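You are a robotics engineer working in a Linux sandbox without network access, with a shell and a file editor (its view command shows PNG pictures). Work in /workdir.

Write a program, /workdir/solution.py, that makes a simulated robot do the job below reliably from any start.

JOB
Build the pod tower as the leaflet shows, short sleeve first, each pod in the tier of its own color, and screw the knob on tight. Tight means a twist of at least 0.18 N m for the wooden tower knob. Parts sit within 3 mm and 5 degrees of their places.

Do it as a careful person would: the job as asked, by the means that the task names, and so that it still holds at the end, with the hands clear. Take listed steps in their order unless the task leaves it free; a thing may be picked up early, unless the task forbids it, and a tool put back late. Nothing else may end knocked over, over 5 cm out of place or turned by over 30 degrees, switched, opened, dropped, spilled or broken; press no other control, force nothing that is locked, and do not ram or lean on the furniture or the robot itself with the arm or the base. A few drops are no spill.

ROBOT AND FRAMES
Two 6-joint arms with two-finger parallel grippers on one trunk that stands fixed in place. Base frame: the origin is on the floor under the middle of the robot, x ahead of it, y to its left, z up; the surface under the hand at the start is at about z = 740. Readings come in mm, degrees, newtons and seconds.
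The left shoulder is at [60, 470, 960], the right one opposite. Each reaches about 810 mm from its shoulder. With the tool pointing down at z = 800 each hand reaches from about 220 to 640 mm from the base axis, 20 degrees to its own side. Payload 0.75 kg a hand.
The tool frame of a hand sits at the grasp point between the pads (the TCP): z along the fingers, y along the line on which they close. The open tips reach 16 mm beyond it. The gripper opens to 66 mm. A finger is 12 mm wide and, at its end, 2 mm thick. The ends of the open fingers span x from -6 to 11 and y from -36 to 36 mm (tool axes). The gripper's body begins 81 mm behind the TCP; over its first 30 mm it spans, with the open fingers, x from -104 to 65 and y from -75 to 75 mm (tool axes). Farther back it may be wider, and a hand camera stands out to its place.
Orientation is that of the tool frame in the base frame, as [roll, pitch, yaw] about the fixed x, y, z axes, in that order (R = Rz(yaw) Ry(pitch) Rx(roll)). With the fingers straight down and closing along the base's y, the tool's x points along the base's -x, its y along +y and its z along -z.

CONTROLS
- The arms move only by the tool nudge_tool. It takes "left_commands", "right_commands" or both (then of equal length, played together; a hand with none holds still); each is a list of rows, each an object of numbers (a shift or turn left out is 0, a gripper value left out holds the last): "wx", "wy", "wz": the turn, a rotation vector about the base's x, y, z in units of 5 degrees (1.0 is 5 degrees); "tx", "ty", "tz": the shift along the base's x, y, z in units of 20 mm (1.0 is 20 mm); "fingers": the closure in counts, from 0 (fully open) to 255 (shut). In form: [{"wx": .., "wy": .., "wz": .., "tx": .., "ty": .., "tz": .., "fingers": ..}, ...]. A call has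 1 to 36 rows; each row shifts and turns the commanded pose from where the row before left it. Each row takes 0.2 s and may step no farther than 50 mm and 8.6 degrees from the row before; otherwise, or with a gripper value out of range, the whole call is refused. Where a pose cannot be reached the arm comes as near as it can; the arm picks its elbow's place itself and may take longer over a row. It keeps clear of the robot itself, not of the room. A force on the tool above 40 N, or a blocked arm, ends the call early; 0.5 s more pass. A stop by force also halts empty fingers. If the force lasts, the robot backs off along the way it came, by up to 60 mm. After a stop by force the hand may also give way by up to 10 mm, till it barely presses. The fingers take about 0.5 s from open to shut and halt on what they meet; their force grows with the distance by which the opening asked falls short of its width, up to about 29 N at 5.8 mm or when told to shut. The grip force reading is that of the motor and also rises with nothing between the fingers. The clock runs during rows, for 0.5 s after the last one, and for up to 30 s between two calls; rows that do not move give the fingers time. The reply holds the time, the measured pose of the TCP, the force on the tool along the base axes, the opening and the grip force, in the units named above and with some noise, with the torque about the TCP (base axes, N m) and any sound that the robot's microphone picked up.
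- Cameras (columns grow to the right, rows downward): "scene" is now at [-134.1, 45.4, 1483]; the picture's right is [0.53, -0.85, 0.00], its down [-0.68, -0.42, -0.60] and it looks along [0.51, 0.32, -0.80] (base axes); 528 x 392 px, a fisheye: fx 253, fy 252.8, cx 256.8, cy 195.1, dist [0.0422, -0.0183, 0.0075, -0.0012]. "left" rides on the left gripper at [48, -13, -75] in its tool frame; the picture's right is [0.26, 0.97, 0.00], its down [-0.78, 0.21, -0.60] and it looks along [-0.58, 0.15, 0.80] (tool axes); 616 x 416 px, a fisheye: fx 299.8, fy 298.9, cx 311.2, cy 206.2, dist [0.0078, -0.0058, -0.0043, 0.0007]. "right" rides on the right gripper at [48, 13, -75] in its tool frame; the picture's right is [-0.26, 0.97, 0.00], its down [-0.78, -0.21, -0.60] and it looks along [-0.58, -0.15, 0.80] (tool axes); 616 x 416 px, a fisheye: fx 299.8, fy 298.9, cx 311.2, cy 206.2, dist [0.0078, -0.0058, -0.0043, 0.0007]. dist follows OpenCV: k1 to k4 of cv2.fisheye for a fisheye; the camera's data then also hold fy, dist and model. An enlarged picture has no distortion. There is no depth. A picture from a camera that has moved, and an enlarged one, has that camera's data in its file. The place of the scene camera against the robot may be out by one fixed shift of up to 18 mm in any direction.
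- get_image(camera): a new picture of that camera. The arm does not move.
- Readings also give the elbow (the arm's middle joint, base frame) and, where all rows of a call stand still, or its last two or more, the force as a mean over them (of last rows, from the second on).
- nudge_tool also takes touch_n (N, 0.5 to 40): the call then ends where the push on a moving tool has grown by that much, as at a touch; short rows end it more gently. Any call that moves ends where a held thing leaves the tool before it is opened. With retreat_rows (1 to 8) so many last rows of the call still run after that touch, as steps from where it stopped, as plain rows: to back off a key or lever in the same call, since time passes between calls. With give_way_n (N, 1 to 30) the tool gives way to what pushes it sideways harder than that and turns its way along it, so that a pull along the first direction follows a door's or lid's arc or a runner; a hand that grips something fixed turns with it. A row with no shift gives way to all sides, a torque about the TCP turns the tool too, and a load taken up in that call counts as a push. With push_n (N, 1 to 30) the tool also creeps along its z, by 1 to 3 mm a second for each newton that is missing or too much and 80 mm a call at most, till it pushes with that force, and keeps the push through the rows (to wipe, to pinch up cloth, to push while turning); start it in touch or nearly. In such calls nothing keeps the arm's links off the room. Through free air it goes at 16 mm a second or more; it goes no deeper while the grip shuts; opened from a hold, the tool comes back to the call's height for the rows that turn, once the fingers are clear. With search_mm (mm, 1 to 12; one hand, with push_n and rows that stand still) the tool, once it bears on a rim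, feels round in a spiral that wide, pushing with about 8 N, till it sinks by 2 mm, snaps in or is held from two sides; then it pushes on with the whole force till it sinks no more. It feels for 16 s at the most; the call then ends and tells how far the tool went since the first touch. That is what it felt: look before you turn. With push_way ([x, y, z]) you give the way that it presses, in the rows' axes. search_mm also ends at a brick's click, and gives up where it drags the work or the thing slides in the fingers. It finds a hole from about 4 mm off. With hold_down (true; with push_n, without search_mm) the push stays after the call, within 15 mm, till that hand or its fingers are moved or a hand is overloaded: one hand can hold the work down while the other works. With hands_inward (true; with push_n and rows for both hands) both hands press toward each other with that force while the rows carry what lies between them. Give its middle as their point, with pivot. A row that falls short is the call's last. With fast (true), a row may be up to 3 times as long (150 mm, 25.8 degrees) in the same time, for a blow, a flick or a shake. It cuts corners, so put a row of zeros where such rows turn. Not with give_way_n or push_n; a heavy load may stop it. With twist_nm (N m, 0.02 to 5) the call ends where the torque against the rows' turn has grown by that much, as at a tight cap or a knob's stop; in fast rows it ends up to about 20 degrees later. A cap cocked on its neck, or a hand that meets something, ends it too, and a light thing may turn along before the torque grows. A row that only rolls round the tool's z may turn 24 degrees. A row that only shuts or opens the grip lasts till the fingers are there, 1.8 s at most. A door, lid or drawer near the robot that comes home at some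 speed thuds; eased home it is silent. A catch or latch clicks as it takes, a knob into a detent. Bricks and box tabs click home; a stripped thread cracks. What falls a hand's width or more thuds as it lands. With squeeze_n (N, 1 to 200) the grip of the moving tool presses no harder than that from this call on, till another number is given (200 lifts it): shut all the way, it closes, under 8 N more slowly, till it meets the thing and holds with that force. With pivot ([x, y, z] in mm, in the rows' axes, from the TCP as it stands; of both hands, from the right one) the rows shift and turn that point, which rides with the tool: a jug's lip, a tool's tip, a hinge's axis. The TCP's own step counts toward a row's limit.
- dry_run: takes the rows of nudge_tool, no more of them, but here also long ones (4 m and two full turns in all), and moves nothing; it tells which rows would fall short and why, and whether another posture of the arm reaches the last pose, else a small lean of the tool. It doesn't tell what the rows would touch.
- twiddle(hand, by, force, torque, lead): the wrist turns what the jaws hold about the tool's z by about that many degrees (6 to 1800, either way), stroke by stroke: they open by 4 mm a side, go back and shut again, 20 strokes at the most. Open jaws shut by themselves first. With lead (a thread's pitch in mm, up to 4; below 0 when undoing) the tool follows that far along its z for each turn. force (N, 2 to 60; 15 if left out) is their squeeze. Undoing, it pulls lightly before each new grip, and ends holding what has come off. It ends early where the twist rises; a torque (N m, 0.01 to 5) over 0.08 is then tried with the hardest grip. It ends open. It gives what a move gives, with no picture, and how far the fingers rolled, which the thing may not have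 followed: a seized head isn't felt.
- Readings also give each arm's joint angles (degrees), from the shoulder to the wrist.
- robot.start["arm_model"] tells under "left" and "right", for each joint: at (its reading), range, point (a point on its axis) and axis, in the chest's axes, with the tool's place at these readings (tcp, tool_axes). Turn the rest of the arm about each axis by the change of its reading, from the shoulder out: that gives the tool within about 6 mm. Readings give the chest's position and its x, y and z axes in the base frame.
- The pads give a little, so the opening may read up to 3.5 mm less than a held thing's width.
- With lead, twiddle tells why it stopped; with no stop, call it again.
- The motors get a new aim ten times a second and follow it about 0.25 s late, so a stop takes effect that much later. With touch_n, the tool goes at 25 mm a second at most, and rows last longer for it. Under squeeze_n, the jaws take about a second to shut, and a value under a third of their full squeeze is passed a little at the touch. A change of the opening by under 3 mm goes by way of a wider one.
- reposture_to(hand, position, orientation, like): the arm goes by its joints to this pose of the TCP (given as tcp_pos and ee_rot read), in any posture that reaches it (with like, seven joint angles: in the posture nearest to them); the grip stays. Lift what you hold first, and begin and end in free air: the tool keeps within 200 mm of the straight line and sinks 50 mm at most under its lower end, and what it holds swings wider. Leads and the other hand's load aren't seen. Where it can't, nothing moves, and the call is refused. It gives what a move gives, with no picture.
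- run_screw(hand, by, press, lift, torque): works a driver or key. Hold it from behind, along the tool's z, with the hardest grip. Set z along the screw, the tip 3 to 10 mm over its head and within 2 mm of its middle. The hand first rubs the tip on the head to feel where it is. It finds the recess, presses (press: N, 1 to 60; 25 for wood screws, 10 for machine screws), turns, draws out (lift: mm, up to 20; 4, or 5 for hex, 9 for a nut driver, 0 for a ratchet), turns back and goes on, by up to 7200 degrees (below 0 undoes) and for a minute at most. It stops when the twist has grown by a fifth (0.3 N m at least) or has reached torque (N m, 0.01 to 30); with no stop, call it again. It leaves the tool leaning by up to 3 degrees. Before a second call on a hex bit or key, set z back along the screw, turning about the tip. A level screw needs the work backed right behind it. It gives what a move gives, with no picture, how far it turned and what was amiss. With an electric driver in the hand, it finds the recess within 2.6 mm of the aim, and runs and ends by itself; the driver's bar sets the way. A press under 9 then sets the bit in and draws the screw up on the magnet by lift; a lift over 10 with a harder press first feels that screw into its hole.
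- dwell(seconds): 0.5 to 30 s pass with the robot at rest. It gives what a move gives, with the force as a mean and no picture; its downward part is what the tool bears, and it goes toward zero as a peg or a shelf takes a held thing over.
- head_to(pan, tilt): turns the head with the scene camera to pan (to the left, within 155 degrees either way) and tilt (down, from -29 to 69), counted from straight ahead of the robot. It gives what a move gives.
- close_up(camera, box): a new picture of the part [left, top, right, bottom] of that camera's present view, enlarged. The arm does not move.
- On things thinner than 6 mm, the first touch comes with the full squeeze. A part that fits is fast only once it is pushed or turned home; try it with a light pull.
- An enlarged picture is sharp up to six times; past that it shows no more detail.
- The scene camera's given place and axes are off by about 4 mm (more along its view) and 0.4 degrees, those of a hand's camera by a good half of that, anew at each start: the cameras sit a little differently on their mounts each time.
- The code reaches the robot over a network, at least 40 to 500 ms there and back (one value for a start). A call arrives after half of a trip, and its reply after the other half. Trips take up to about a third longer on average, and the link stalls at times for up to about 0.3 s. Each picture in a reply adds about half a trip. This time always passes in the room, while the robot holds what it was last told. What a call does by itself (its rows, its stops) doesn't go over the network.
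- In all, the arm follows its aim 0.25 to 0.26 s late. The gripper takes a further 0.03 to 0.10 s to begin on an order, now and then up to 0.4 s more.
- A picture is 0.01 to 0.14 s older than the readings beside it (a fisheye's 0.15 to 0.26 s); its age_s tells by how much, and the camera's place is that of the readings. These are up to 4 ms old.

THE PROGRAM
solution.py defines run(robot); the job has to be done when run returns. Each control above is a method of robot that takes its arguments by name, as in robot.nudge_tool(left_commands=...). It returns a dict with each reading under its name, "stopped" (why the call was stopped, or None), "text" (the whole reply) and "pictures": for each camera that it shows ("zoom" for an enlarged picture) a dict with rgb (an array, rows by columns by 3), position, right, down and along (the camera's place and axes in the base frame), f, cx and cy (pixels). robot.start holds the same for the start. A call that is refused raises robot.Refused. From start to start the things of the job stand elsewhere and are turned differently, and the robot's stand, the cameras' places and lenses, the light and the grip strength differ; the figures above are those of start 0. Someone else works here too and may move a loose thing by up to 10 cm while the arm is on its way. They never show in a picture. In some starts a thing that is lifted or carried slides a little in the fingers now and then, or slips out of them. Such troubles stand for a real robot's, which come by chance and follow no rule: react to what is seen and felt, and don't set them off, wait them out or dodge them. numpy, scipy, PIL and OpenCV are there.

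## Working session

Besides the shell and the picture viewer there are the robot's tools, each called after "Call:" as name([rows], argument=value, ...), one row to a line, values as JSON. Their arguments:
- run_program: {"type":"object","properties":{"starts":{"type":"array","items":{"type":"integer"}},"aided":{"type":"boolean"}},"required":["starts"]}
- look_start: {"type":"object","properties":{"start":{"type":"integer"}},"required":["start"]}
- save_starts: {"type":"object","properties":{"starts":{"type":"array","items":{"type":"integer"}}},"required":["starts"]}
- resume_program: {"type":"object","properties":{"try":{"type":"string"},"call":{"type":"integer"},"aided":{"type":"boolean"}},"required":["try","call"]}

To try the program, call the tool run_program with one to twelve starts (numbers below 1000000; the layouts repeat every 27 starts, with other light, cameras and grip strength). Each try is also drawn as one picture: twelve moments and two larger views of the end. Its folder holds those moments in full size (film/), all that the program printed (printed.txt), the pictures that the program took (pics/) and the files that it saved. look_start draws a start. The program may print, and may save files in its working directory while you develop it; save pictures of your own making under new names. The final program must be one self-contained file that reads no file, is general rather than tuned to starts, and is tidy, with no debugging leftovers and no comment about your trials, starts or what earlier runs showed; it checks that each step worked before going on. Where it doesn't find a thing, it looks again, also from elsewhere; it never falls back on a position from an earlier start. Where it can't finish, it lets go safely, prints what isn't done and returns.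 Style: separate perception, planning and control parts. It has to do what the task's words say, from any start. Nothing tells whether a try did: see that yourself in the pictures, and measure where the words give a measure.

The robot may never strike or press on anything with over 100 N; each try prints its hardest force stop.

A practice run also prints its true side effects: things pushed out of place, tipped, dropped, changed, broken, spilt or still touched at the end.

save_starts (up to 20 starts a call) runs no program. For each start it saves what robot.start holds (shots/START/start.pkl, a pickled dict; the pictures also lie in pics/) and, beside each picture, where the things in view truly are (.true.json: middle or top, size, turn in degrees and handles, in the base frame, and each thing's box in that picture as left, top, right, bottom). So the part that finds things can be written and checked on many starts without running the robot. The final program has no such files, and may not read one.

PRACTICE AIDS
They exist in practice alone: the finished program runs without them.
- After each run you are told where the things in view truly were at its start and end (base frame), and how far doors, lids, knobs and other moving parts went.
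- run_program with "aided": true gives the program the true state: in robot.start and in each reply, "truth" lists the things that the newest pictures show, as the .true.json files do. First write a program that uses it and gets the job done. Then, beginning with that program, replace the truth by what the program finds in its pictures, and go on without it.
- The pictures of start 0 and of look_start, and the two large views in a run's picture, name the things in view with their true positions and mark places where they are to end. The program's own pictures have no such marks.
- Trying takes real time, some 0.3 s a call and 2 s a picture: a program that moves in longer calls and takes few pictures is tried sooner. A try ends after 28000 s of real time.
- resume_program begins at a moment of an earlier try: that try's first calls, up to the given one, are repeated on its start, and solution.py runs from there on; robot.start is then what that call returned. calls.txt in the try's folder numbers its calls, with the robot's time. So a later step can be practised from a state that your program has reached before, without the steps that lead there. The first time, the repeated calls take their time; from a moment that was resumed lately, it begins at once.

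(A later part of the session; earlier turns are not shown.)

```bash
cd /workdir/dev/src; cat 30_edges* 35_find*
```

```text
# ======================================================================================
# Perception: laying the parts' shapes over the edges and colours in a picture
# ======================================================================================

# Range of hue and least saturation of each paint, in the plane of log(red / green), log(blue / green).
PAINTS = {"red": (-22, 25, 0.4), "green": (175, 245, 0.28), "brass": (-105, -64, 0.3), "wood": (-68, -30, 0.2),
          "steel": (80, 175, 0.0)}
WHITE = np.array([0.03, -0.1], np.float32)


def sample(image, pixels):
    """The image's values at an array of pixel positions with two leading axes."""
    pixels = np.clip(pixels, -1e4, 1e4).astype(np.float32)
    return cv2.remap(image, pixels[..., 0], pixels[..., 1], cv2.INTER_LINEAR, borderMode=cv2.BORDER_REPLICATE)


def blurred(image, sigma):
    return cv2.GaussianBlur(image.astype(np.float32), (0, 0), sigma)


def disc(radius):
    return cv2.getStructuringElement(cv2.MORPH_ELLIPSE, (2 * int(radius) + 1,) * 2)


def nudge(frame, step):
    """The motion that shifts and turns by the six values of step, in and about the frame."""
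    return frame @ Pose(step[:3], turn(step[3:])) @ frame.inv()


class Sight:
    """What a camera can see past the things that are in its way."""

    def __init__(self, camera, screens=()):
        self.camera, self.screens = camera, list(screens)

    def behind(self, things):
        """The same sight with more things in the way."""
        sight = copy.copy(self)
        sight.screens = self.screens + list(things)
        return sight

    def covered_by(self, parts, margin=0):
        """Which pixels the parts cover."""
        cover = np.zeros(self.camera.size[::-1], np.uint8)
        for part in parts:
            for solid in part.shape.solids:
                pixels = self.camera.project(part.pose.to_world(solid.corners))
                cv2.fillConvexPoly(cover, cv2.convexHull(np.clip(pixels, -1e4, 1e4).round().astype(np.int32)), 1)
        return cv2.dilate(cover, disc(margin)) > 0

    def unhidden(self, points, part, fellows=()):
        """Which of the part's points are in the picture and not behind a fellow or a screen."""
        camera, eye = self.camera, self.camera.pose.p
        seen = camera.shows(camera.project(points), 3) & (camera.pose.to_local(points)[:, 2] > 15)
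        for other in [*fellows, *self.screens]:
            sizes = [np.hypot(p.shape.radius, p.shape.height / 2) / norm(p.middle - eye) for p in (part, other)]
            apart = np.radians(angle_between(part.middle - eye, other.middle - eye))
            if other is not part and seen.any() and apart < np.arcsin(np.minimum(sizes, 1)).sum():
                seen[seen] = ~other.hides(points[seen], eye, -0.4 if other in fellows else 0.6)
        return seen

    def edges(self, parts):
        """Visible edge points of the parts, their pixels, the normals there and the pixels per mm."""
        camera, eye = self.camera, self.camera.pose.p
        found = []
        for part in parts:
            points, tangents = part.shape.edges(part.pose.to_local(eye))
            points, tangents = part.pose.to_world(points), tangents @ part.pose.R.T
            found.append(np.c_[points, tangents][self.unhidden(points, part, parts)])
        points, tangents = np.split(np.concatenate(found), 2, axis=1)
        pixels = camera.project(points)
        normals = unit(camera.project(points + 0.2 * tangents) - pixels) @ [[0, 1], [-1, 0]]
        across = unit(np.cross(tangents, points - eye))
        scale = abs(((camera.project(points + 0.2 * across) - pixels) * normals).sum(1)) / 0.2
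        return points, pixels, normals, scale

    def share_in_sight(self, part):
        """The share of the part's edges that nothing else hides."""
        points = part.pose.to_world(part.shape.edges(part.pose.to_local(self.camera.pose.p))[0])
        return self.unhidden(points, part).mean()


class View(Sight):
    """A picture, prepared for finding edges and colours."""

    def __init__(self, camera, screens=()):
        super().__init__(camera, screens)
        self.image = blurred(np.log(camera.rgb + np.float32(20)), 0.8)
        smooth = np.log(blurred(camera.rgb, 1.2) + 4)
        self.tint = smooth[..., ::2] - smooth[..., 1:2] - WHITE
        self.light = smooth.mean(2)
        self._maps = {}

    def paint(self, name):
        """Where the picture shows that paint."""
        if name not in self._maps:
            hue, saturation = np.degrees(np.arctan2(self.tint[..., 1], self.tint[..., 0])), norm(self.tint)
            light = self.light - np.percentile(self.light[::4, ::4], 60)
            low, high, least = PAINTS.get(name, (0, 0, 0))
            plain = {"dark": light < -0.35, "pale": (light > -0.35) & (saturation < 0.3),
                     "steel": (light < 0.25) & (saturation < 0.15),
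                     "speck": cv2.morphologyEx(light, cv2.MORPH_BLACKHAT, np.ones((25, 25))) > 0.3}
            shows = ((hue - low) % 360 < high - low) & (saturation > least) | plain.get(name, False)
            self._maps[name] = shows.astype(np.float32)
        return self._maps[name]

    def nearest_edges(self, pixels, normals, reach):
        """Offset along each normal of the likeliest edge within reach pixels, and its clearness, 0 to 1."""
        steps = np.linspace(-1, 1, 25)
        lines = pixels[:, None] + (reach[:, None] * steps)[..., None] * normals[:, None]
        along = (normals @ [[0, 1], [-1, 0]])[:, None]
        rise = sum(sample(self.image, lines + k * along + normals[:, None])
                   - sample(self.image, lines + k * along - normals[:, None]) for k in (-1.5, 0, 1.5)) / 3
        strength = norm(rise)
        peak = (strength[:, 1:-1] >= strength[:, :-2]) & (strength[:, 1:-1] >= strength[:, 2:])
        merit = peak * np.sqrt(strength[:, 1:-1]) * np.exp(-steps[1:-1] ** 2)
        rows, best = np.arange(len(pixels)), merit.argmax(1) + 1
        low, top, high = (strength[rows, best + k] for k in (-1, 0, 1))
        fine = np.clip(0.5 * (high - low) / (2 * top - low - high + 1e-9), -0.5, 0.5)
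        offset = (steps[best] + fine / 12) * reach
        agreement, grain = self._grain((pixels + offset[:, None] * normals)[None], normals, 1.0)
        aligned = np.clip(4 * agreement[0] / (grain[0] + 1e-6) - 2, 0, 1)
        return offset, peak.any(1) * aligned * np.clip((top - 0.02) / 0.06, 0, 1)

    def _grain(self, pixels, normals, blur):
        """How strongly the picture is edged across each normal, and in whatever direction."""
        blur = max(round(blur * 2) / 2, 0.5)
        if blur not in self._maps:
            gx, gy = (cv2.Sobel(self.image, -1, 1 - k, k) / 4 for k in (0, 1))
            tensor = np.stack([(gx * gx - gy * gy).sum(2), 2 * (gx * gy).sum(2)], -1)
            self._maps[blur] = blurred(tensor / np.sqrt(norm(tensor) + 1e-6)[..., None], blur) * (1 + blur / 2)
        doubled = np.stack([normals[..., 0] ** 2 - normals[..., 1] ** 2, 2 * normals[..., 0] * normals[..., 1]], -1)
        tensor = sample(self._maps[blur], pixels)
        return np.maximum((tensor * doubled).sum(-1), 0), norm(tensor)

    def painted(self, part, shifts=np.zeros((1, 3))):
        """The share of the part's paints that shows where it should, after each of the shifts."""
        share, eye = np.ones(len(shifts)), self.camera.pose.p
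        for paint, spots in part.shape.spots.items():
            points = part.pose.to_world(spots)
            points = points[self.unhidden(points, part) & ~part.hides(points + 3 * unit(eye - points), eye, 0.5)]
            if len(points) > 3:
                share *= sample(self.paint(paint), self.camera.project(points + shifts[:, None])).mean(1)
        return share

    def merits(self, parts, shifts, blur):
        """How well the parts match the picture after each of the shifts; blur is in mm."""
        points, _, normals, scale = self.edges(parts)
        if len(points) < 20:
            return np.zeros(len(shifts))
        edged = (self._grain(self.camera.project(points + some[:, None]), normals, blur * np.median(scale))[0]
                 for some in np.array_split(shifts, len(shifts) // 200 + 1))
        sums = np.concatenate([(values / (values + 0.12)).sum(1) for values in edged])
        return sums / (len(points) + 10) * (0.4 + 0.6 * self.painted(parts[-1], shifts))


def best_motion(views, parts, turns, shifts, blur):
    """The one of the turns, followed by one of the shifts, that matches the parts best with the pictures."""
    merits = np.array([sum(view.merits([part.moved(motion) for part in parts], shifts, blur) for view in views)
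                       for motion in turns])
    row, column = np.unravel_index(merits.argmax(), merits.shape)
    return turns[row].shifted(shifts[column])


def fit(views, parts, frame, spread, reaches=(3.0, 2.0, 1.2, 0.8)):
    """The motion, of about that spread in the frame, that lays the parts on the pictures' edges.

    Also gives the share of the visible edge points that were found.
    """
    step, spread = np.zeros(6), np.asarray(spread, float)
    for reach in reaches:
        motion, rows = nudge(frame, step), []
        probes = [nudge(frame, step + 0.01 * e) @ motion.inv() for e in np.eye(6)]
        for view in views:
            points, pixels, normals, scale = view.edges([part.moved(motion) for part in parts])
            if len(points):
                offset, clear = view.nearest_edges(pixels, normals, reach * scale + 1.5)
                slopes = [((view.camera.project(p.to_world(points)) - pixels) * normals).sum(1) / 0.01 for p in probes]
                rows.append(np.c_[np.stack([offset, *slopes], 1) / (0.15 * scale + 0.3)[:, None], clear])
        if sum(map(len, rows)) < 12:
            return Pose(), 0.0
        rows, change = np.concatenate(rows), np.zeros(6)
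        offset, slopes, clear = rows[:, 0], rows[:, 1:7], rows[:, 7]
        for width in (3 * reach, 2 * reach, 1.5 * reach, 1.5 * reach):
            weight = clear / (1 + ((offset - slopes @ change) / width) ** 2) ** 2 / 2.5 ** 2
            change = np.linalg.solve(slopes.T @ (slopes * weight[:, None]) + np.diag(spread ** -2),
                                     slopes.T @ (weight * offset) - step / spread ** 2)
        step = step + change
    return nudge(frame, step), float(np.mean(clear * (abs(offset - slopes @ change) < 2.5)))

# ======================================================================================
# Perception: finding the parts, the table and whatever else stands on it
# ======================================================================================

NEAR, FAR, WIDE = 150.0, 900.0, 750.0  # the stretch of the table's level that is mapped
CELL = 2.5
ON_TABLE = (4, 4, 0.01, 0.01, 0.01, 5)  # spread of a resting part's pose
SURE_MATCH, GOOD_MATCH, FAIR_MATCH = 0.7, 0.55, 0.45  # enough to be sure of a part, to find it, and to know it again


def level_points(cell, z=TABLE):
    """A grid over the mapped stretch: rows run from far to near, columns from left to right."""
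    x, y = np.meshgrid(np.arange(FAR, NEAR, -cell), np.arange(WIDE, -WIDE, -cell), indexing="ij")
    return np.stack([x, y, np.full_like(x, z)], -1)


def cell_of(points):
    """Column and row in the maps, not rounded."""
    return (np.array([WIDE, FAR]) - np.asarray(points)[..., 1::-1]) / CELL


def footprint(points):
    """The cells of the map under the points' convex hull."""
    cells = np.zeros((int((FAR - NEAR) / CELL), int(2 * WIDE / CELL)), np.uint8)
    return cv2.fillConvexPoly(cells, cv2.convexHull((cell_of(points) * 16).round().astype(np.int32)), 1, shift=4) > 0


def distance_to(cells):
    """The distance from each cell of the map to the nearest of those cells."""
    return np.maximum(CELL * cv2.distanceTransform((~cells).astype(np.uint8), cv2.DIST_L2, 5) - 0.5, 0)


def look_up(cells, points):
    """A map's values under the points."""
    column, row = np.clip(cell_of(points).round().astype(int), 0, np.array(cells.shape[1::-1]) - 1).T
    return cells[row, column]


def flat_shifts(reach, step):
    steps = np.arange(-(reach // step), reach // step + 1) * step
    return lattice(steps, steps, [0])


def mosaic(cameras):
    """One camera that looks straight down, with 1 mm pixels on the table, made of pictures from one place."""
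    size, eye = (int(FAR - NEAR), int(2 * WIDE)), cameras[0].pose.p
    rgb, best = np.zeros((*size, 3), np.uint8), np.full(size, -np.inf, np.float32)
    for camera in cameras:
        pixels = cv2.resize(camera.project(level_points(5.0) + [-2, -2, 0]).astype(np.float32), size[::-1])
        inside = np.minimum(pixels, np.float32(camera.size - 1) - pixels).min(-1)
        worth = np.where(inside > 0, inside + np.float32(camera.focal[0]), inside)
        rgb[worth > best] = sample(camera.rgb, pixels)[worth > best]
        best = np.maximum(best, worth)
    return Camera({"rgb": rgb, "position": eye, "right": [0, -1, 0], "down": [-1, 0, 0], "along": [0, 0, -1],
                   "f": eye[2] - TABLE, "cx": WIDE - eye[1], "cy": FAR - eye[0]})


def likely_places(view, shape, region):
    """Places on the table where the shape's paint shows and nothing known accounts for it."""
    points = level_points(2 * CELL, TABLE + min(shape.height * 0.7, 12 if shape.square else 40))
    pixels = view.camera.project(points)
    paint = view.paint(shape.paint) * ~view.covered_by(view.screens, 3)
    if shape.paint == "steel":
        paint = paint * view.paint("speck")
    cover = sample(paint, pixels) * view.camera.shows(pixels) * region[::2, ::2]
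    size = shape.radius / (2 * CELL)
    cover = blurred(cover, 0.6 * size) - blurred(cover, 1.8 * size)
    peaks = (cover >= cv2.dilate(cover, disc(size))) & (cover > 0.1)
    return points[peaks][np.argsort(-cover[peaks])][:14, :2]


def refit(view, part, spread=ON_TABLE):
    """The part laid exactly on the picture, and how well it matches there, 0 to 1."""
    motion, share = fit([view], [part], Pose(part.middle), spread)
    part = part.moved(motion)
    return part, share * min(1.0, 0.3 + view.painted(part)[0]) * min(1.0, 0.5 + view.share_in_sight(part))


def yaws_about(place, angles):
    return [nudge(Pose(place), [0, 0, 0, 0, 0, angle]) for angle in angles]


def match_near(view, kind, place, rest, spread=ON_TABLE):
    """The best match for a part that rests in the given way near the place."""
    part = Part(kind, rest.shifted([*place, TABLE]))
    angles = range(0, 90, 5) if part.shape.square else range(0, 360, 15) if 5 < rest.lean < 175 else [0]
    shifts = flat_shifts(18 + 0.4 * part.shape.height * (not part.shape.square), 3)
    return refit(view, part.moved(best_motion([view], [part], yaws_about(part.middle, angles), shifts, 2.0)), spread)


def find_parts(view, wanted, region, fallen=False, spread=ON_TABLE, witnesses=()):
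    """Looks in a region of the table for upright, or for fallen, parts of the wanted kinds.

    Other cameras may bear witness where two matches vie with each other.
    """
    found = []
    for _, kinds in itertools.groupby(SHAPES, lambda k: (SHAPES[k].paint, SHAPES[k].square)):
        missing = [kind for kind in kinds for _ in range(wanted.count(kind))]
        if not missing:
            continue
        rest_of_view = view.behind(found)
        matches = [match_near(rest_of_view, kind, place, rest, spread)
                   for place in likely_places(rest_of_view, SHAPES[missing[0]], region) for kind in sorted(set(missing))
                   for rest in (SHAPES[kind].rests()[1:] if fallen else [Pose()])]
        ranks = {part: match for part, match in matches if match > GOOD_MATCH}
        for witness in map(View, witnesses):
            for part in ranks:
                ranks[part] += 2 * witness.merits([part], flat_shifts(3, 1), 1.0).max() / len(witnesses)
        for part in sorted(ranks, key=ranks.get, reverse=True):
            if part.kind in missing and not any(overlap(part, other) for other in found):
                missing.remove(part.kind)
                found.append(part)
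    return found


def overlap(a, b):
    """Whether two resting parts would take up the same room."""
    sizes = [0.7 * p.shape.radius if p.shape.square else min(p.shape.radius, p.shape.height / 2) for p in (a, b)]
    return norm((a.middle - b.middle)[:2]) < 0.9 * sum(sizes) + 8 * (a.shape.paint == b.shape.paint)


def bare_table(view):
    """Which pixels of a mosaic show the bare table top."""
    middle = np.s_[250:550:4, 300:-300:4]
    tint = np.median(view.tint[middle].reshape(-1, 2), axis=0)
    bare = (norm(blurred(view.tint, 1.5) - tint) < 0.13) & (view.light > np.median(view.light[middle]) - 0.9)
    bare = cv2.morphologyEx(bare.astype(np.uint8), cv2.MORPH_OPEN, disc(2))
    _, patches, stats, _ = cv2.connectedComponentsWithStats(bare)
    return patches == 1 + stats[1:, cv2.CC_STAT_AREA].argmax(), bare > 0


def table_top(view):
    """The cells of the map that lie on the table."""
    outline = cv2.convexHull(cv2.findNonZero(bare_table(view)[0].astype(np.uint8)))
    top = cv2.fillConvexPoly(np.zeros(view.light.shape, np.float32), outline, 1)
    return sample(top, view.camera.project(level_points(CELL))) > 0.5


def clutter_heights(view, parts, table):
    """How high, at the most, things that are no part of the job stand on each cell of the table."""
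    strange = ~bare_table(view)[1] & ~view.covered_by(parts, 6)
    strange = cv2.morphologyEx(strange.astype(np.float32), cv2.MORPH_OPEN, disc(5))
    strange = cv2.morphologyEx(strange, cv2.MORPH_CLOSE, disc(5))
    hidden = np.maximum(strange, view.covered_by(parts, 6))
    standing = table & (sample(strange, view.camera.project(level_points(CELL))) > 0.5)
    heights = np.zeros(table.shape, np.float32)
    for height in range(20, 300, 20):
        heights[standing] = height
        standing &= sample(hidden, view.camera.project(level_points(CELL, TABLE + height))) > 0.5
    return heights
```

```bash
cd /workdir/dev/src; cat 40_calib* 45_world*
```

```text
# ======================================================================================
# Perception: learning the errors of the arms and cameras from the pods' lids
# ======================================================================================

POD_TOP = np.array([0, 0, SHAPES["red pod"].height])


class Calibration:
    """Adjusts both arm models, the scene camera and the pods' places until all sightings agree."""

    SCENE_SPREAD = np.array([11, 11, 11, 0.4, 0.4, 0.4])

    def __init__(self, scene, pods):
        self.scene, self.kinds = scene, [pod.kind for pod in pods]
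        self.lids = np.array([pod.pose.to_world(POD_TOP) for pod in pods])
        self.sightings = []
        self.spread = np.r_[ArmModel.SPREAD, ArmModel.SPREAD, self.SCENE_SPREAD, np.full(2 * len(pods), 50.0)]
        self.values = np.zeros(len(self.spread))

    def unpack(self, values):
        """The arm models, the motion that corrects the scene camera, and the lids' places."""
        left, right, scene, lids = np.split(values, np.cumsum([len(ArmModel.SPREAD)] * 2 + [6]))
        return ({"left": ArmModel("left", left), "right": ArmModel("right", right)},
                nudge(Pose(self.scene.pose.p), scene), self.lids + lids.reshape(-1, 2) @ np.eye(2, 3))

    def misses(self, values):
        """By how much each lid is seen away from where it should be, in units of the expected noise."""
        models, correction, lids = self.unpack(values)
        misses = [(self.scene.at(correction @ self.scene.pose).project(lids) - self.scene.project(self.lids)) / 0.4]
        for hand, q, camera, numbers, pixels in self.sightings:
            misses.append((camera.at(models[hand].tool(q) @ models[hand].mount).project(lids[numbers]) - pixels) / 0.6)
        return np.concatenate(misses)

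    def add(self, hand, camera, pods):
        """Takes in the pods that a hand's camera has seen; tells whether they could be told apart."""
        models, _, lids = self.unpack(self.values)
        seen = np.array([pod.pose.to_world(POD_TOP) for pod in pods]).reshape(-1, 3)
        numbers, chosen = self._pair(seen, [pod.kind for pod in pods], lids)
        if len(numbers) < 3:
            return False
        self.sightings.append((hand, models[hand].readings(camera), camera, numbers, camera.project(seen[chosen])))
        self.values = least_squares(self._residuals, self.values, x_scale=self.spread, max_nfev=12).x
        return True

    def _residuals(self, values):
        misses = self.misses(values)
        soft = 1 + (norm(misses)[:, None] / 3) ** 2
        return np.r_[(misses / soft ** 0.25).ravel(), values / self.spread]

    def _pair(self, seen, kinds, lids):
        """Matches the seen lids with the known ones, allowing for a common shift and turn."""
        alike = np.array([[a == b for b in kinds] for a in self.kinds]).reshape(len(lids), -1)
        best, pairs = -np.inf, ([], [])
        for (known, new), yaw in itertools.product(np.argwhere(alike), range(-9, 10, 3)):
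            shift = norm(lids[known] - seen[new])
            distances = norm(lids[:, None] - ((seen - seen[new]) @ rz(yaw).T + lids[known])) + 1000 * ~alike
            rows, columns = linear_sum_assignment(np.minimum(distances, 30))
            worth = (30 - np.minimum(distances[rows, columns], 30)).sum() - 0.2 * shift
            if shift < 90 and worth > best:
                close = distances[rows, columns] < 30
                best, pairs = worth, (rows[close], columns[close])
        return pairs

# ======================================================================================
# Perception: keeping track of what stands where
# ======================================================================================

BY_HAND = (4, 4, 2, 0.4, 0.4, 5)  # spread of a resting part's pose as a hand's camera sees it


@dataclass
class World:
    """What is known to stand on the table. The tower begins with the foot; unsure parts may be on it.

    Clutter is the height of whatever else stands there, and strangers marks where that stood at first.
    """

    table: np.ndarray
    clutter: np.ndarray
    strangers: np.ndarray
    tower: list
    loose: list
    unsure: list = ()

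    @property
    def foot(self):
        return self.tower[0]

    @property
    def tip(self):
        return self.foot.pose.to_world([0, 0, POST_TOP])

    @property
    def parts(self):
        return [*self.tower, *self.loose, *self.unsure]

    def without(self, part):
        return replace(self, tower=[p for p in self.tower if p is not part], loose=[p for p in self.loose if p is not part])

    def skew(self, part):
        """How far a square part is turned against the foot."""
        return wrap(part.pose.yaw - self.foot.pose.yaw, 90)

    def missing(self, held=()):
        """The kinds of the parts whose whereabouts aren't known."""
        return list((Counter(ALL_KINDS) - Counter(part.kind for part in [*self.parts, *held])).elements())

    def open_seats(self):
        """The kind of part that comes next, and its seats that are still empty."""
        for kind, bearer, seats in STEPS:
            base = next(part.pose for part in self.tower if part.kind == bearer)
            taken = [part.pose.p for part in self.tower if part.kind == kind]
            empty = [base @ seat for seat in seats if all(norm((base @ seat).p - place) > 25 for place in taken)]
            if empty:
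                return kind, empty
        return None, []

    def ahead(self, kind, foot_pose):
        """The world as it will be when that kind's turn has come, with the foot at that pose."""
        world = replace(self, tower=[part.moved(foot_pose @ self.foot.pose.inv()) for part in self.tower])
        while world.open_seats()[0] not in (kind, None):
            earlier, seats = world.open_seats()
            world.tower = world.tower + [Part(earlier, seat) for seat in seats]
            world.loose = [part for part in world.loose if part.kind != earlier]
        return world


def first_world(view, witnesses=()):
    """The world as a mosaic shows it before the work begins."""
    table = table_top(view)
    parts = find_parts(view, ALL_KINDS, distance_to(table) < 15, witnesses=witnesses)
    clutter, feet = clutter_heights(view, parts, table), [part for part in parts if part.kind == "foot"]
    return World(table, clutter, clutter > 0, feet, [part for part in parts if part not in feet])


def search_table(view, world, held=(), spread=ON_TABLE):
    """The world with those of its missing parts added that the view shows, upright or fallen."""
    for fallen in (False, True):
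        sight = view.behind(world.parts)
        found = [part for part in find_parts(sight, world.missing(held), distance_to(world.table) < 15, fallen, spread)
                 if not any(overlap(part, other) for other in world.parts)
                 and (not look_up(world.strangers, part.middle) or refit(sight, part, spread)[1] > SURE_MATCH)]
        world = replace(world, tower=[p for p in found if p.kind == "foot"] or world.tower,
                        loose=world.loose + [p for p in found if p.kind != "foot"])
    return world


def layer_of(bearer, tower):
    """A square part of the tower with the pods that it bears."""
    return [part for part in tower if part.shape.paint == bearer.shape.paint]


def turned_layers(view, parts):
    """The tower's parts, with the foot and each tier turned about the post as the view shows them."""
    for bearer in [part for part in parts if part.shape.square]:
        layer = layer_of(bearer, parts)
        sight = view.behind(part for part in parts if part not in layer)
        motion = best_motion([sight], layer, yaws_about(bearer.pose.p, range(-8, 9)), flat_shifts(1, 1), 1.0)
        finer = fit([sight], [part.moved(motion) for part in layer], bearer.pose, (1, 1, 0.3, 1, 1, 2), (1.5, 1.2, 0.8))[0]
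        spin = nudge(Pose(bearer.pose.p), [0, 0, 0, 0, 0, (finer @ motion).yaw])
        parts = [part.moved(spin) if part in layer else part for part in parts]
    return parts


def track_tower(view, tower, unsure):
    """The tower as the view shows it, or None."""
    base = tower[0].pose
    for (reach, step, angles), extra in itertools.product(((6, 2, [0]), (130, 5, range(-45, 46, 6))),
                                                          [list(unsure)] * bool(unsure) + [[]]):
        parts = tower + extra
        motion = best_motion([view], parts, yaws_about(base.p, angles), flat_shifts(reach, step), 0.6 * step)
        finer, share = fit([view], [part.moved(motion) for part in parts], Pose(motion.to_world(base.p)), ON_TABLE)
        if share > FAIR_MATCH:
            parts = turned_layers(view, [part.moved(finer @ motion) for part in parts])
            finer, share = fit([view], parts, Pose(parts[0].pose.p), (2, 2, 0.01, 0.01, 0.01, 0.01), (1.2, 0.8))
            if share > GOOD_MATCH:
                return [part.at(Pose(part.pose.p + (finer.to_world(base.p) - base.p) * [1, 1, 0], rz(part.pose.yaw)))
                        for part in parts[:len(tower)]]
    return None


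def track_loose(view, world):
    """The loose parts that are still in their places, or may be so out of sight."""
    loose = []
    for part in world.loose:
        sight = view.behind(world.without(part).parts)
        seen, match = (part, 1.0) if sight.share_in_sight(part) < 0.4 else refit(sight, part)
        loose += [seen] * int(match > FAIR_MATCH)
    return loose


def seating(view, world, part):
    """A part where the view shows it, on its seat or higher up, and the share of its edges that show there."""
    sight = view.behind(world.parts)
    turns = yaws_about(part.pose.p, range(-8, 9, 2) if part.shape.square else [0])
    highest = POD_BODY if part.kind.endswith("pod") else world.tip[2] - part.pose.p[2]
    best = (part, 0.0)
    for rises in (np.zeros(1), np.arange(3, highest + 1)):
        seen = part.moved(best_motion([sight], [part], turns, rises[:, None] * UP, 1.0))
        motion, share = fit([sight], [seen], Pose(seen.middle), (0.7, 0.7, 1.2, 1, 1, 2), (1.5, 1.2, 0.8))
        if share > best[1] + 0.05:
            best = (seen.moved(motion), share)
    return best


def check_seats(view, world, held):
    """The world with those missing parts added that sit on the tower's next seats, or are stuck above them."""
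    kind, seats = world.open_seats()
    matches = [(seat, *seating(view, world, Part(kind, seat))) for seat in seats if kind in world.missing(held)]
    for seat, seen, match in sorted(matches, key=lambda option: -option[2]):
        if match > GOOD_MATCH and kind in world.missing(held):
            rise = seen.pose.p[2] - seat.p[2]
            if kind == "knob" or rise < 2.5:
                pose = Pose(seat.p + (kind == "knob") * rise * UP, rz(seen.pose.yaw))
                world = replace(world, tower=world.tower + [Part(kind, pose)])
            else:
                world = replace(world, loose=world.loose + [seen])
    return world


def updated_world(view, world, held):
    """The world as a new mosaic shows it, or None if the tower isn't to be seen."""
    tower = world.tower and track_tower(view.behind(world.loose), world.tower, world.unsure)
    if tower is None:
        return None
    world = replace(world, tower=tower, loose=track_loose(view, world), unsure=())
    world = search_table(view, check_seats(view, world, held) if tower else world, held)
    return replace(world, clutter=clutter_heights(view, world.parts, world.table))


def sight_part(view, part):
    """A resting part as a hand's camera sees it, and how well it matches there."""
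    part = part.moved(best_motion([view], [part], [Pose()], flat_shifts(9, 1.5), 1.5))
    motion, share = fit([view], [part], Pose(part.middle), BY_HAND)
    return part.moved(motion), share * min(1.0, 0.7 + view.painted(part.moved(motion))[0])


def sight_load(view, tool, load):
    """The held part in the tool's frame, which it may have slid or swung in, and how well it matches."""
    pads, part = tool @ Pose(PADS), load.moved(tool)
    expected, options = max(view.share_in_sight(part), 0.1), []
    swings = [nudge(pads, [0, 0, 0, 0, angle, 0]) for angle in (0, -5, 5, -10, 10, -16, 16, -23, 23, -31, 31)]
    spins = [nudge(part.pose, [0, 0, 0, 0, 0, angle]) for angle in range(-32, 33, 7) if load.shape.square]
    for swing, reach in [(Pose(), 0), (Pose(), 3)] + [(swing, 12) for swing in swings] + [(spin, 3) for spin in spins]:
        steps = np.arange(-reach, reach + 1.0)
        seen = part.moved(best_motion([view], [part], [swing], lattice(steps, [0], steps) @ tool.R.T, 1.0))
        motion, share = fit([view], [seen], pads, (2, 0.7, 2, 1, 4, 1), (2.0, 1.2, 0.8, 0.6))
        seen = seen.moved(motion)
        share *= min(1.0, 0.15 + view.share_in_sight(seen) / expected)
        change = norm(seen.middle - part.middle) + norm(turn_of(seen.pose.R @ part.pose.R.T))
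        options.append((share - min(0.003 * change, 0.04), seen.moved(tool.inv()), share))
    return max(options, key=lambda option: option[0])[1:]


def sight_tower(views, world, bearer):
    """The motion that takes the foot or a tier to where a hand's camera sees it, and how well the tower matches."""
    motion = best_motion(views, world.tower, [Pose()], flat_shifts(6, 1.5), 1.2)
    top = Pose(motion.to_world(bearer.pose.to_world([0, 0, bearer.shape.height])))
    finer, share = fit(views, [part.moved(motion) for part in world.tower], top, (3, 3, 2, 0.5, 0.5, 1.5), (2.0, 1.5, 1.0))
    motion, layer = finer @ motion, layer_of(bearer, world.tower)
    views = [view.behind(part.moved(motion) for part in world.tower if part not in layer) for view in views]
    finer, _ = fit(views, [part.moved(motion) for part in layer], top, (1, 1, 1, 0.3, 0.3, 1.5), (1.2, 0.8, 0.6))
    return finer @ motion, share


class Eyes:
    """Takes the pictures."""

    def __init__(self, robot):
        self.robot = robot
        self.lenses = {hand: Camera(robot.get_image(camera=hand)["pictures"][hand]) for hand in HANDS}
        self.correction = Pose()
        self.tiles = []

    def _enlarged(self, name, camera, middle, half):
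        corner = np.clip(middle - half, 0, camera.size - 2 * half).astype(int).tolist()
        reply = self.robot.close_up(camera=name, box=corner + [c + 2 * half for c in corner])
        return Camera(reply["pictures"]["zoom"])

    def face_table(self):
        self.robot.head_to(pan=0, tilt=48)
        self.robot.dwell(seconds=0.5)
        self.tiles = [Camera(self.robot.get_image(camera="scene")["pictures"]["scene"])]

    def scene(self, anew=True):
        """The whole table as a mosaic of the scene camera's enlarged pictures."""
        whole = self.tiles[0]
        if anew:
            self.tiles[1:] = [self._enlarged("scene", whole, whole.project([480, y, TABLE]), 72) for y in (-430, 0, 430)]
        return View(mosaic([tile.at(self.correction @ tile.told) for tile in self.tiles]))

    def hand(self, arm, focus=None):
        """What a hand's camera sees, enlarged about the points of focus if there are any."""
        if focus is None:
            camera = Camera(self.robot.get_image(camera=arm.hand)["pictures"][arm.hand])
        else:
            lens = self.lenses[arm.hand].at(arm.tool @ arm.model.mount)
            pixels = np.clip(lens.project(focus), 0, lens.size)
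            half = int(np.clip(np.ptp(pixels, axis=0).max() / 2 + 30, 60, 150))
            camera = self._enlarged(arm.hand, lens, (pixels.min(0) + pixels.max(0)) / 2, half)
        return View(arm.model.locate(camera), [fingers_at(arm.tool, arm.opening)])
```

```bash
cd /workdir/dev/src; cat 50_plan*
```

```text
# ======================================================================================
# Planning: room, grips, routes and places
# ======================================================================================

JOINT_LOW = np.array([-170, -100, 28, -130, 9, -170])
JOINT_HIGH = np.array([170, 69.7, 150, 130, 120, 170])
JOINT_COMFORT = np.array([20, 20, 30, 40, 28, 20])
TRUNK = 175.0  # how near the wrist may come to the robot's axis
LIFT = 45.0  # how far a part is lifted straight up
HOVER = 17.0  # how far over the post's tip a part waits
STROKE = 160.0  # the tool rolls this far to either side when it screws

# For each sort of seat: tilts of the tool, whether the grips are makeshift, and from what cost on they are tried.
USUAL_GRIPS = [(range(-170, 181, 10), False, 0.0), (range(-175, 180, 10), False, 2.5)]
GRIP_STYLES = {"post": USUAL_GRIPS, "tier": USUAL_GRIPS, "thread": [(range(1), False, 0.0)],
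               "table": USUAL_GRIPS + [(range(-175, 181, 5), True, np.inf)]}


class Room:
    """Tells how near the gripper comes to the things on the table."""

    def __init__(self, world):
        heights = world.clutter
        for part in world.parts:
            for solid in part.shape.solids:
                corners = part.pose.to_world(solid.corners)
                heights = np.maximum(heights, footprint(corners) * np.round(corners[:, 2].max() - TABLE))
        self.levels = np.unique(np.maximum(heights, 1))
        self.distances = np.stack([distance_to(heights >= level) for level in self.levels], -1)

    def gap(self, points):
        above = np.maximum(points[:, 2:] - TABLE - self.levels, 0)
        return np.sqrt((look_up(self.distances, points) ** 2 + above ** 2).min())

    def gaps(self, tool, opening):
        """The room round the fingers and round the gripper's body."""
        fingers = tool.to_world(FINGER_POINTS + np.sign(FINGER_POINTS) * [0, opening / 2, 0])
        body = tool.to_world(BODY_POINTS)
        return self.gap(fingers) * (fingers[:, 2].min() > TABLE + 1.5), min(self.gap(body), body[:, 2].min() - TABLE)

    def crowding(self, tools, opening):
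        """The cost of passing through these poses; infinite where one of them doesn't fit."""
        worst = 0.0
        for tool in tools:
            fingers, body = self.gaps(tool, opening)
            if fingers < 2 or body < 8:
                return np.inf
            worst = max(worst, 1.5 * max(0, 1 - fingers / 9) ** 2 + 2 * max(0, 1 - body / 30) ** 2)
        return worst

    def leeway(self, tool, opening, load=None):
        """The least room round the gripper and round a part that it holds."""
        room = min(*self.gaps(tool, opening), tool.p[2] - TABLE)
        if load is None:
            return room
        points = load.moved(tool).pose.to_world(load.shape.cloud)
        return min(room, self.gap(points), points[:, 2].min() - TABLE)


def posture_cost(q):
    """How awkward joint angles are; infinite out of reach or beyond their limits."""
    margin = np.minimum(q - JOINT_LOW, JOINT_HIGH - q)
    cost = (np.maximum(0, 1 - margin / JOINT_COMFORT) ** 2).sum(-1) + 0.3 * (q[..., 3] / 90) ** 2
    return np.where((margin >= 0).all(-1), cost, np.inf)


def first(plans):
    return next(filter(None, plans), None)


def cheapest(bounds, further_cost, limit=np.inf):
    """The index with the least sum of its bound and its further cost, and that sum."""
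    best = None
    for index in np.argsort(bounds):
        if bounds[index] >= limit - 0.05:
            break
        cost = bounds[index] + further_cost(index)
        if cost < limit:
            best, limit = index, cost
    return best, np.inf if best is None else limit


def grips_at(part, tilt, makeshift=False):
    """Poses of the tool on the part, tilted so against its axis, with the jaws level and pointing down.

    Makeshift grips reach farther: they use the very tips, and take a square hub by its edges.
    """
    shape = part.shape
    azimuths = np.arange(0, 360, 10 if makeshift else 90 if shape.square else 15)
    axes = np.array([tool_axes(azimuth, tilt) for azimuth in azimuths if not shape.square or abs(wrap(azimuth, 90)) <= 30])
    tools = part.pose @ Pose([0, 0, shape.pinch + 3 * makeshift] - axes @ (TIPS if makeshift else PADS), axes)
    tips = tools.p[:, 2] + (tools.R[:, 2] @ lattice(FINGER[0, 1:3], [0], FINGER[0, :1]).T).min(1)
    floor = part.corners[:, 2].min() + 3 + shape.square * (TIER_PLATE + 1)
    tools = tools.shifted(np.maximum(floor - tips, 0)[:, None] * UP)
    return tools[(abs(tools.R[:, 2, 1]) < 0.13) & (tools.R[:, 2, 2] < -0.45)]


def backed_off(tool):
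    """The pose from which the hand looks at a part and then moves in on it."""
    back = np.maximum(45, (TABLE + 72 - tool.p[..., 2]) / -tool.R[..., 2, 2])
    return tool.shifted(-back[..., None] * tool.R[..., 2])


def wide_open(shape):
    return min(shape.width + 18, FULL_OPENING)


def just_open(shape):
    return shape.width + 10


@dataclass
class Seat:
    """A place for a part, the height over it from which it is lowered, and from how high it may slide home."""

    pose: Pose
    entry: float
    slide: float
    on: str
    bearer: Part = None


def tower_seats(world):
    """The seats of the leaflet's next step."""
    kind, poses = world.open_seats()
    if kind.endswith("pod"):
        tier = next(part for part in world.tower if part.kind == kind.replace("pod", "tier"))
        return [Seat(pose, POD_BODY + 22, 14, "tier", tier) for pose in poses]
    to_tip = world.tip[2] - poses[0].p[2]
    if kind == "knob":
        return [Seat(poses[0], to_tip + HOVER, 0, "thread", world.foot)]
    return [Seat(poses[0], to_tip + HOVER, min(55, to_tip - 10), "post", world.foot)]


@dataclass
class Placing:
    """How a held part is seated: its pose there, and the height over that at which it is let go."""

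    cost: float
    hand: str
    seat: Seat
    goal: Pose
    release: float


@dataclass
class Transfer:
    """How a part is taken to a seat; the grip is the tool's pose in the part's frame."""

    cost: float
    part: Part
    grip: Pose
    placing: Placing


class Planner:
    """Chooses hands, grips and routes in a given world. With some whim, it leaves the beaten track."""

    def __init__(self, world, models, whim=0):
        self.world, self.models, self.room = world, models, Room(world)
        self.whim, self.dice = min(0.4 * whim, 1.2), np.random.default_rng(whim)
        self._grips = {}

    def given(self, world):
        return Planner(world, self.models)

    def strain(self, hand, tools):
        spare = norm((tools.p - WRIST_TO_TCP * tools.R[..., 2])[..., :2]) - TRUNK
        return posture_cost(self.models[hand].joints(tools)) + np.where(spare > 0, np.maximum(1 - spare / 60, 0) ** 2, np.inf)

    def approach_strain(self, hand, tools):
        return (self.strain(hand, tools) + self.strain(hand, backed_off(tools))) / 2

    def approach_crowding(self, part, tool):
        return self.room.crowding([tool.toward(backed_off(tool), s) for s in (0, 0.3, 0.6, 1)], wide_open(part.shape))

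    def release_height(self, shape, tool, seat):
        """The lowest height over the seat at which the fingers can let go, and the cost of getting there."""
        best = (np.inf, None)
        for height in (0, 3, 6, 10, 14, 18, 25, 32, 40, 47, 54):
            fall = 1.4 * height / max(seat.slide, 1)
            if height <= seat.slide and fall < best[0]:
                cost = self.room.crowding([tool.shifted(height * UP)], just_open(shape)) + fall
                best = min(best, (cost, height), key=lambda option: option[0])
        if best[1] is None:
            return best
        way = [tool.shifted(h * UP) for h in np.linspace(seat.entry, best[1], 4, endpoint=False)]
        return best[0] + 0.3 * self.room.crowding(way, shape.width), best[1]

    def release_for(self, hand, shape, tool, seat):
        """The height at which to let go of a part that this pose of the tool would seat; None if it can't be done."""
        height = self.release_height(shape, tool, seat)[1]
        if height is not None and all(np.isfinite(self.strain(hand, tool.shifted(h * UP))) for h in (height, seat.entry)):
            return height
        return None

    def placing(self, hand, shape, grip, seats, limit=np.inf):
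        """The best way to seat a part that is held with that grip, or None."""
        options = [(seat, seat.pose @ Pose(R=rz(spin)) @ flip) for seat in seats for flip in shape.flips()
                   for spin in range(0, 360, 90 if shape.square else 15)]
        tools = Pose.stack([goal for _, goal in options]) @ grip
        bounds = sum(self.strain(hand, tools.shifted(height * UP)) for height in (seats[0].slide / 2, seats[0].entry)) / 2
        bounds[(abs(tools.R[:, 2, 1]) > 0.3) | (tools.R[:, 2, 2] > -0.4)] = np.inf
        if seats[0].on == "thread":
            bounds += np.nan_to_num(abs(self.models[hand].joints(tools)[:, 5] - STROKE * SIDE[hand])) / 60
        releases = {}

        def further_cost(index):
            cost, releases[index] = self.release_height(shape, tools[index], options[index][0])
            return cost

        index, cost = cheapest(bounds + self.whim * self.dice.random(len(bounds)), further_cost, limit)
        return None if index is None else Placing(cost, hand, *options[index], releases[index])

    def grips(self, part, tilts, makeshift):
        """For each hand and tilt: the least costs of its grips, the hand, the part and the tool's poses."""
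        if (part, tilts, makeshift) not in self._grips:
            groups = self._grips[part, tilts, makeshift] = []
            for tilt, flip in itertools.product(tilts, part.shape.flips()):
                tools = grips_at(part.at(part.pose @ flip), tilt, makeshift)
                for hand in HANDS if len(tools.p) and (abs(tilt) <= 90 or not part.shape.two_way) else ():
                    bounds = self.approach_strain(hand, tools) + 0.3 * self.strain(hand, tools.shifted(LIFT * UP))
                    bounds += 1.5 * (tools.R[:, 2, 2] + 1) + 0.5 * (tilt < 0) + self.whim * self.dice.random(len(bounds))
                    groups.append((bounds, hand, part, tools))
        return self._grips[part, tilts, makeshift]

    def transfer(self, parts, seats, enough=0.0):
        """The best way to take one of the parts to one of the seats, or the first good enough; else None."""
        best, limit = None, np.inf
        for tilts, makeshift, wanted_above in GRIP_STYLES[seats[0].on]:
            groups = [group for part in parts if limit >= wanted_above for group in self.grips(part, tilts, makeshift)]
            for bounds, hand, part, tools in sorted(groups, key=lambda group: group[0].min()):
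                index, cost = cheapest(bounds, lambda i: self.approach_crowding(part, tools[i]), limit)
                if index is not None:
                    grip = part.pose.inv() @ tools[index]
                    placing = self.placing(hand, part.shape, grip, seats, limit - cost)
                    if placing:
                        limit = cost + placing.cost
                        best = Transfer(limit, part, grip, placing)
                if limit < enough:
                    return best
        return best

    def peeks(self, hand, hover, load, lens):
        """Two poses near the hover from which the hand's camera sees the stud past its load, from different sides."""
        tip, mount, width = self.world.tip, self.models[hand].mount, load.shape.width
        stud = np.concatenate([ring(5, z, 6) for z in (0, -6, -12)]) + tip
        tools = Pose.stack([hover.shifted(shift) for rise in (12, -28) for out in (35, 60, 90, 120) for shift in ring(out, rise, 12)])
        sight = Sight(lens.at(mount), [fingers_at(Pose(), width), load])
        costs = self.strain(hand, tools) / 4 + norm(tools.p - hover.p) / 100
        for index in range(len(costs)):
            points, foot = tools[index].to_local(stud), self.world.foot.moved(tools[index].inv())
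            costs[index] += 4 * np.mean(~sight.unhidden(points, foot) | ~lens.shows(sight.camera.project(points), 30))
        ways, poses = unit((tools @ mount).p - tip), []
        for _ in range(2):
            index, _ = cheapest(costs, lambda i: 0 if self.room.leeway(tools[i], width, load) > 15 else np.inf, 3.5)
            if index is not None:
                poses.append(tools[index])
                costs += 3.5 * np.maximum(0, 1 - norm(ways - ways[index]) / 0.55)
        return poses

    def route(self, hand, start, end, opening, load=None, margin=25):
        """Joint angles to pass through, no higher up than it takes to keep clear of everything."""
        model = self.models[hand]
        ends = [model.tool(q) for q in (start, end)]
        at_ends = [self.room.leeway(tool, opening, load) for tool in ends]

        def shortfall(corners):
            worst = 0.0
            for a, b in zip(corners, corners[1:]):
                for share in np.linspace(0, 1, int(abs(b - a)[:5].max() / 2.5 + abs(b - a)[5] / 12) + 2)[1:]:
                    tool = model.tool(a + share * (b - a))
                    need = min(margin, *(room - 3 + 0.3 * norm(tool.p - e.p) for room, e in zip(at_ends, ends)))
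                    worst = max(worst, need - self.room.leeway(tool, opening, load))
            return worst

        routes = []
        for level in TABLE + np.array([0, 110, 150, 190, 230, 270, 320]):
            corners = [start, raised(hand, start, level), raised(hand, end, level), end]
            routes.append((shortfall(corners), corners[1:]))
            if routes[-1][0] <= 0:
                break
        return min(routes, key=lambda option: option[0])[1]


def raised(hand, q, level):
    """The joint angles that lift the tool to a level, drawing it in as far as its reach demands."""
    _, wrist, tool = arm_points(hand, q)
    rise, out = level - tool.p[2], (wrist - SHOULDER[hand]) * [1, 1, 0]
    if rise <= 0:
        return q
    reach = np.sqrt(max(585 ** 2 - (wrist[2] + rise - SHOULDER[hand][2]) ** 2, 0))
    higher = inverse(hand, tool.shifted(rise * UP - unit(out) * max(0, norm(out) - reach)))
    return higher if abs(higher - q)[3:].max() < 60 and higher[4] < JOINT_HIGH[4] else np.r_[higher[:3], q[3:]]


def lookouts(planner, hand, lens, points, bearings):
    """Easy postures with the arm at those bearings, the camera's places, and which of the points it shows from each."""
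    model, options = planner.models[hand], []
    for bearing, out, height, tilt, twist, roll in lattice(bearings, (340, 450, 560), (120, 200, 290), (0, 20, 40),
                                                           (-35, 0, 35), (-130, -60, 0, 60, 130)):
        place = SHOULDER[hand] * [1, 1, 0] + out * rz(bearing)[:, 0] + (TABLE + height) * UP
        tool = Pose(place, tool_axes(bearing + twist, tilt, roll))
        if place[0] > 250 and planner.strain(hand, tool) < 0.6:
            camera = lens.at(tool @ model.mount)
            pixels = camera.project(points)
            plain = (pixels[:, 1] < 0.55 * camera.size[1]) | (abs(pixels[:, 0] - camera.centre[0]) < 0.13 * camera.size[0])
            seen = camera.shows(pixels, 45) & plain & (norm(points - camera.pose.p) < 480)
            options.append((model.joints(tool), camera.pose.p, seen))
    return (np.array(column) for column in zip(*options))


def varied_lookouts(planner, hand, lens, lids):
    """Postures, each unlike those before it, from which the hand's camera sees many of the lids."""
    postures, _, seen = lookouts(planner, hand, lens, lids, heading(lids.mean(0) - SHOULDER[hand]) + np.array([-25, 0, 25]))
    scaled, counts = postures / [15, 12, 18, 22, 18, 70], seen.sum(1)
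    novelty = np.where(counts >= 3, 3.0, 0.0)
    while novelty.max() > 0:
        index = (novelty * np.sqrt(counts)).argmax()
        novelty[index] = 0
        if planner.room.leeway(planner.models[hand].tool(postures[index]), FULL_OPENING) > 50:
            novelty = np.minimum(np.where(novelty == 3.0, 9.0, novelty), norm(scaled - scaled[index]))
            yield postures[index]


def searching_lookouts(planner, lenses, points, odds):
    """Hands and postures, each showing most of the points, weighted by their odds, that those before it left out."""
    options = [(hand, *option) for hand in HANDS
               for option in zip(*lookouts(planner, hand, lenses[hand], points, -SIDE[hand] * np.arange(-10, 80, 20)))]
    worth = np.array([seen / np.maximum(norm(points - eye), 260) ** 2 for _, _, eye, seen in options])
    if planner.world.tower:
        tower = Solid(np.concatenate([part.corners for part in planner.world.tower]))
        for row, (_, _, eye, seen) in zip(worth, options):
            row[seen] *= ~tower.hides(points[seen], eye, -3)
    while (worth @ odds).max() > 0:
        index = (worth @ odds).argmax()
        hand, q, _, _ = options[index]
        if planner.room.leeway(planner.models[hand].tool(q), FULL_OPENING) > 35:
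            odds = np.where(worth[index] > 0, 0.15 * odds, odds)
            yield hand, q
        worth[index] = 0
```

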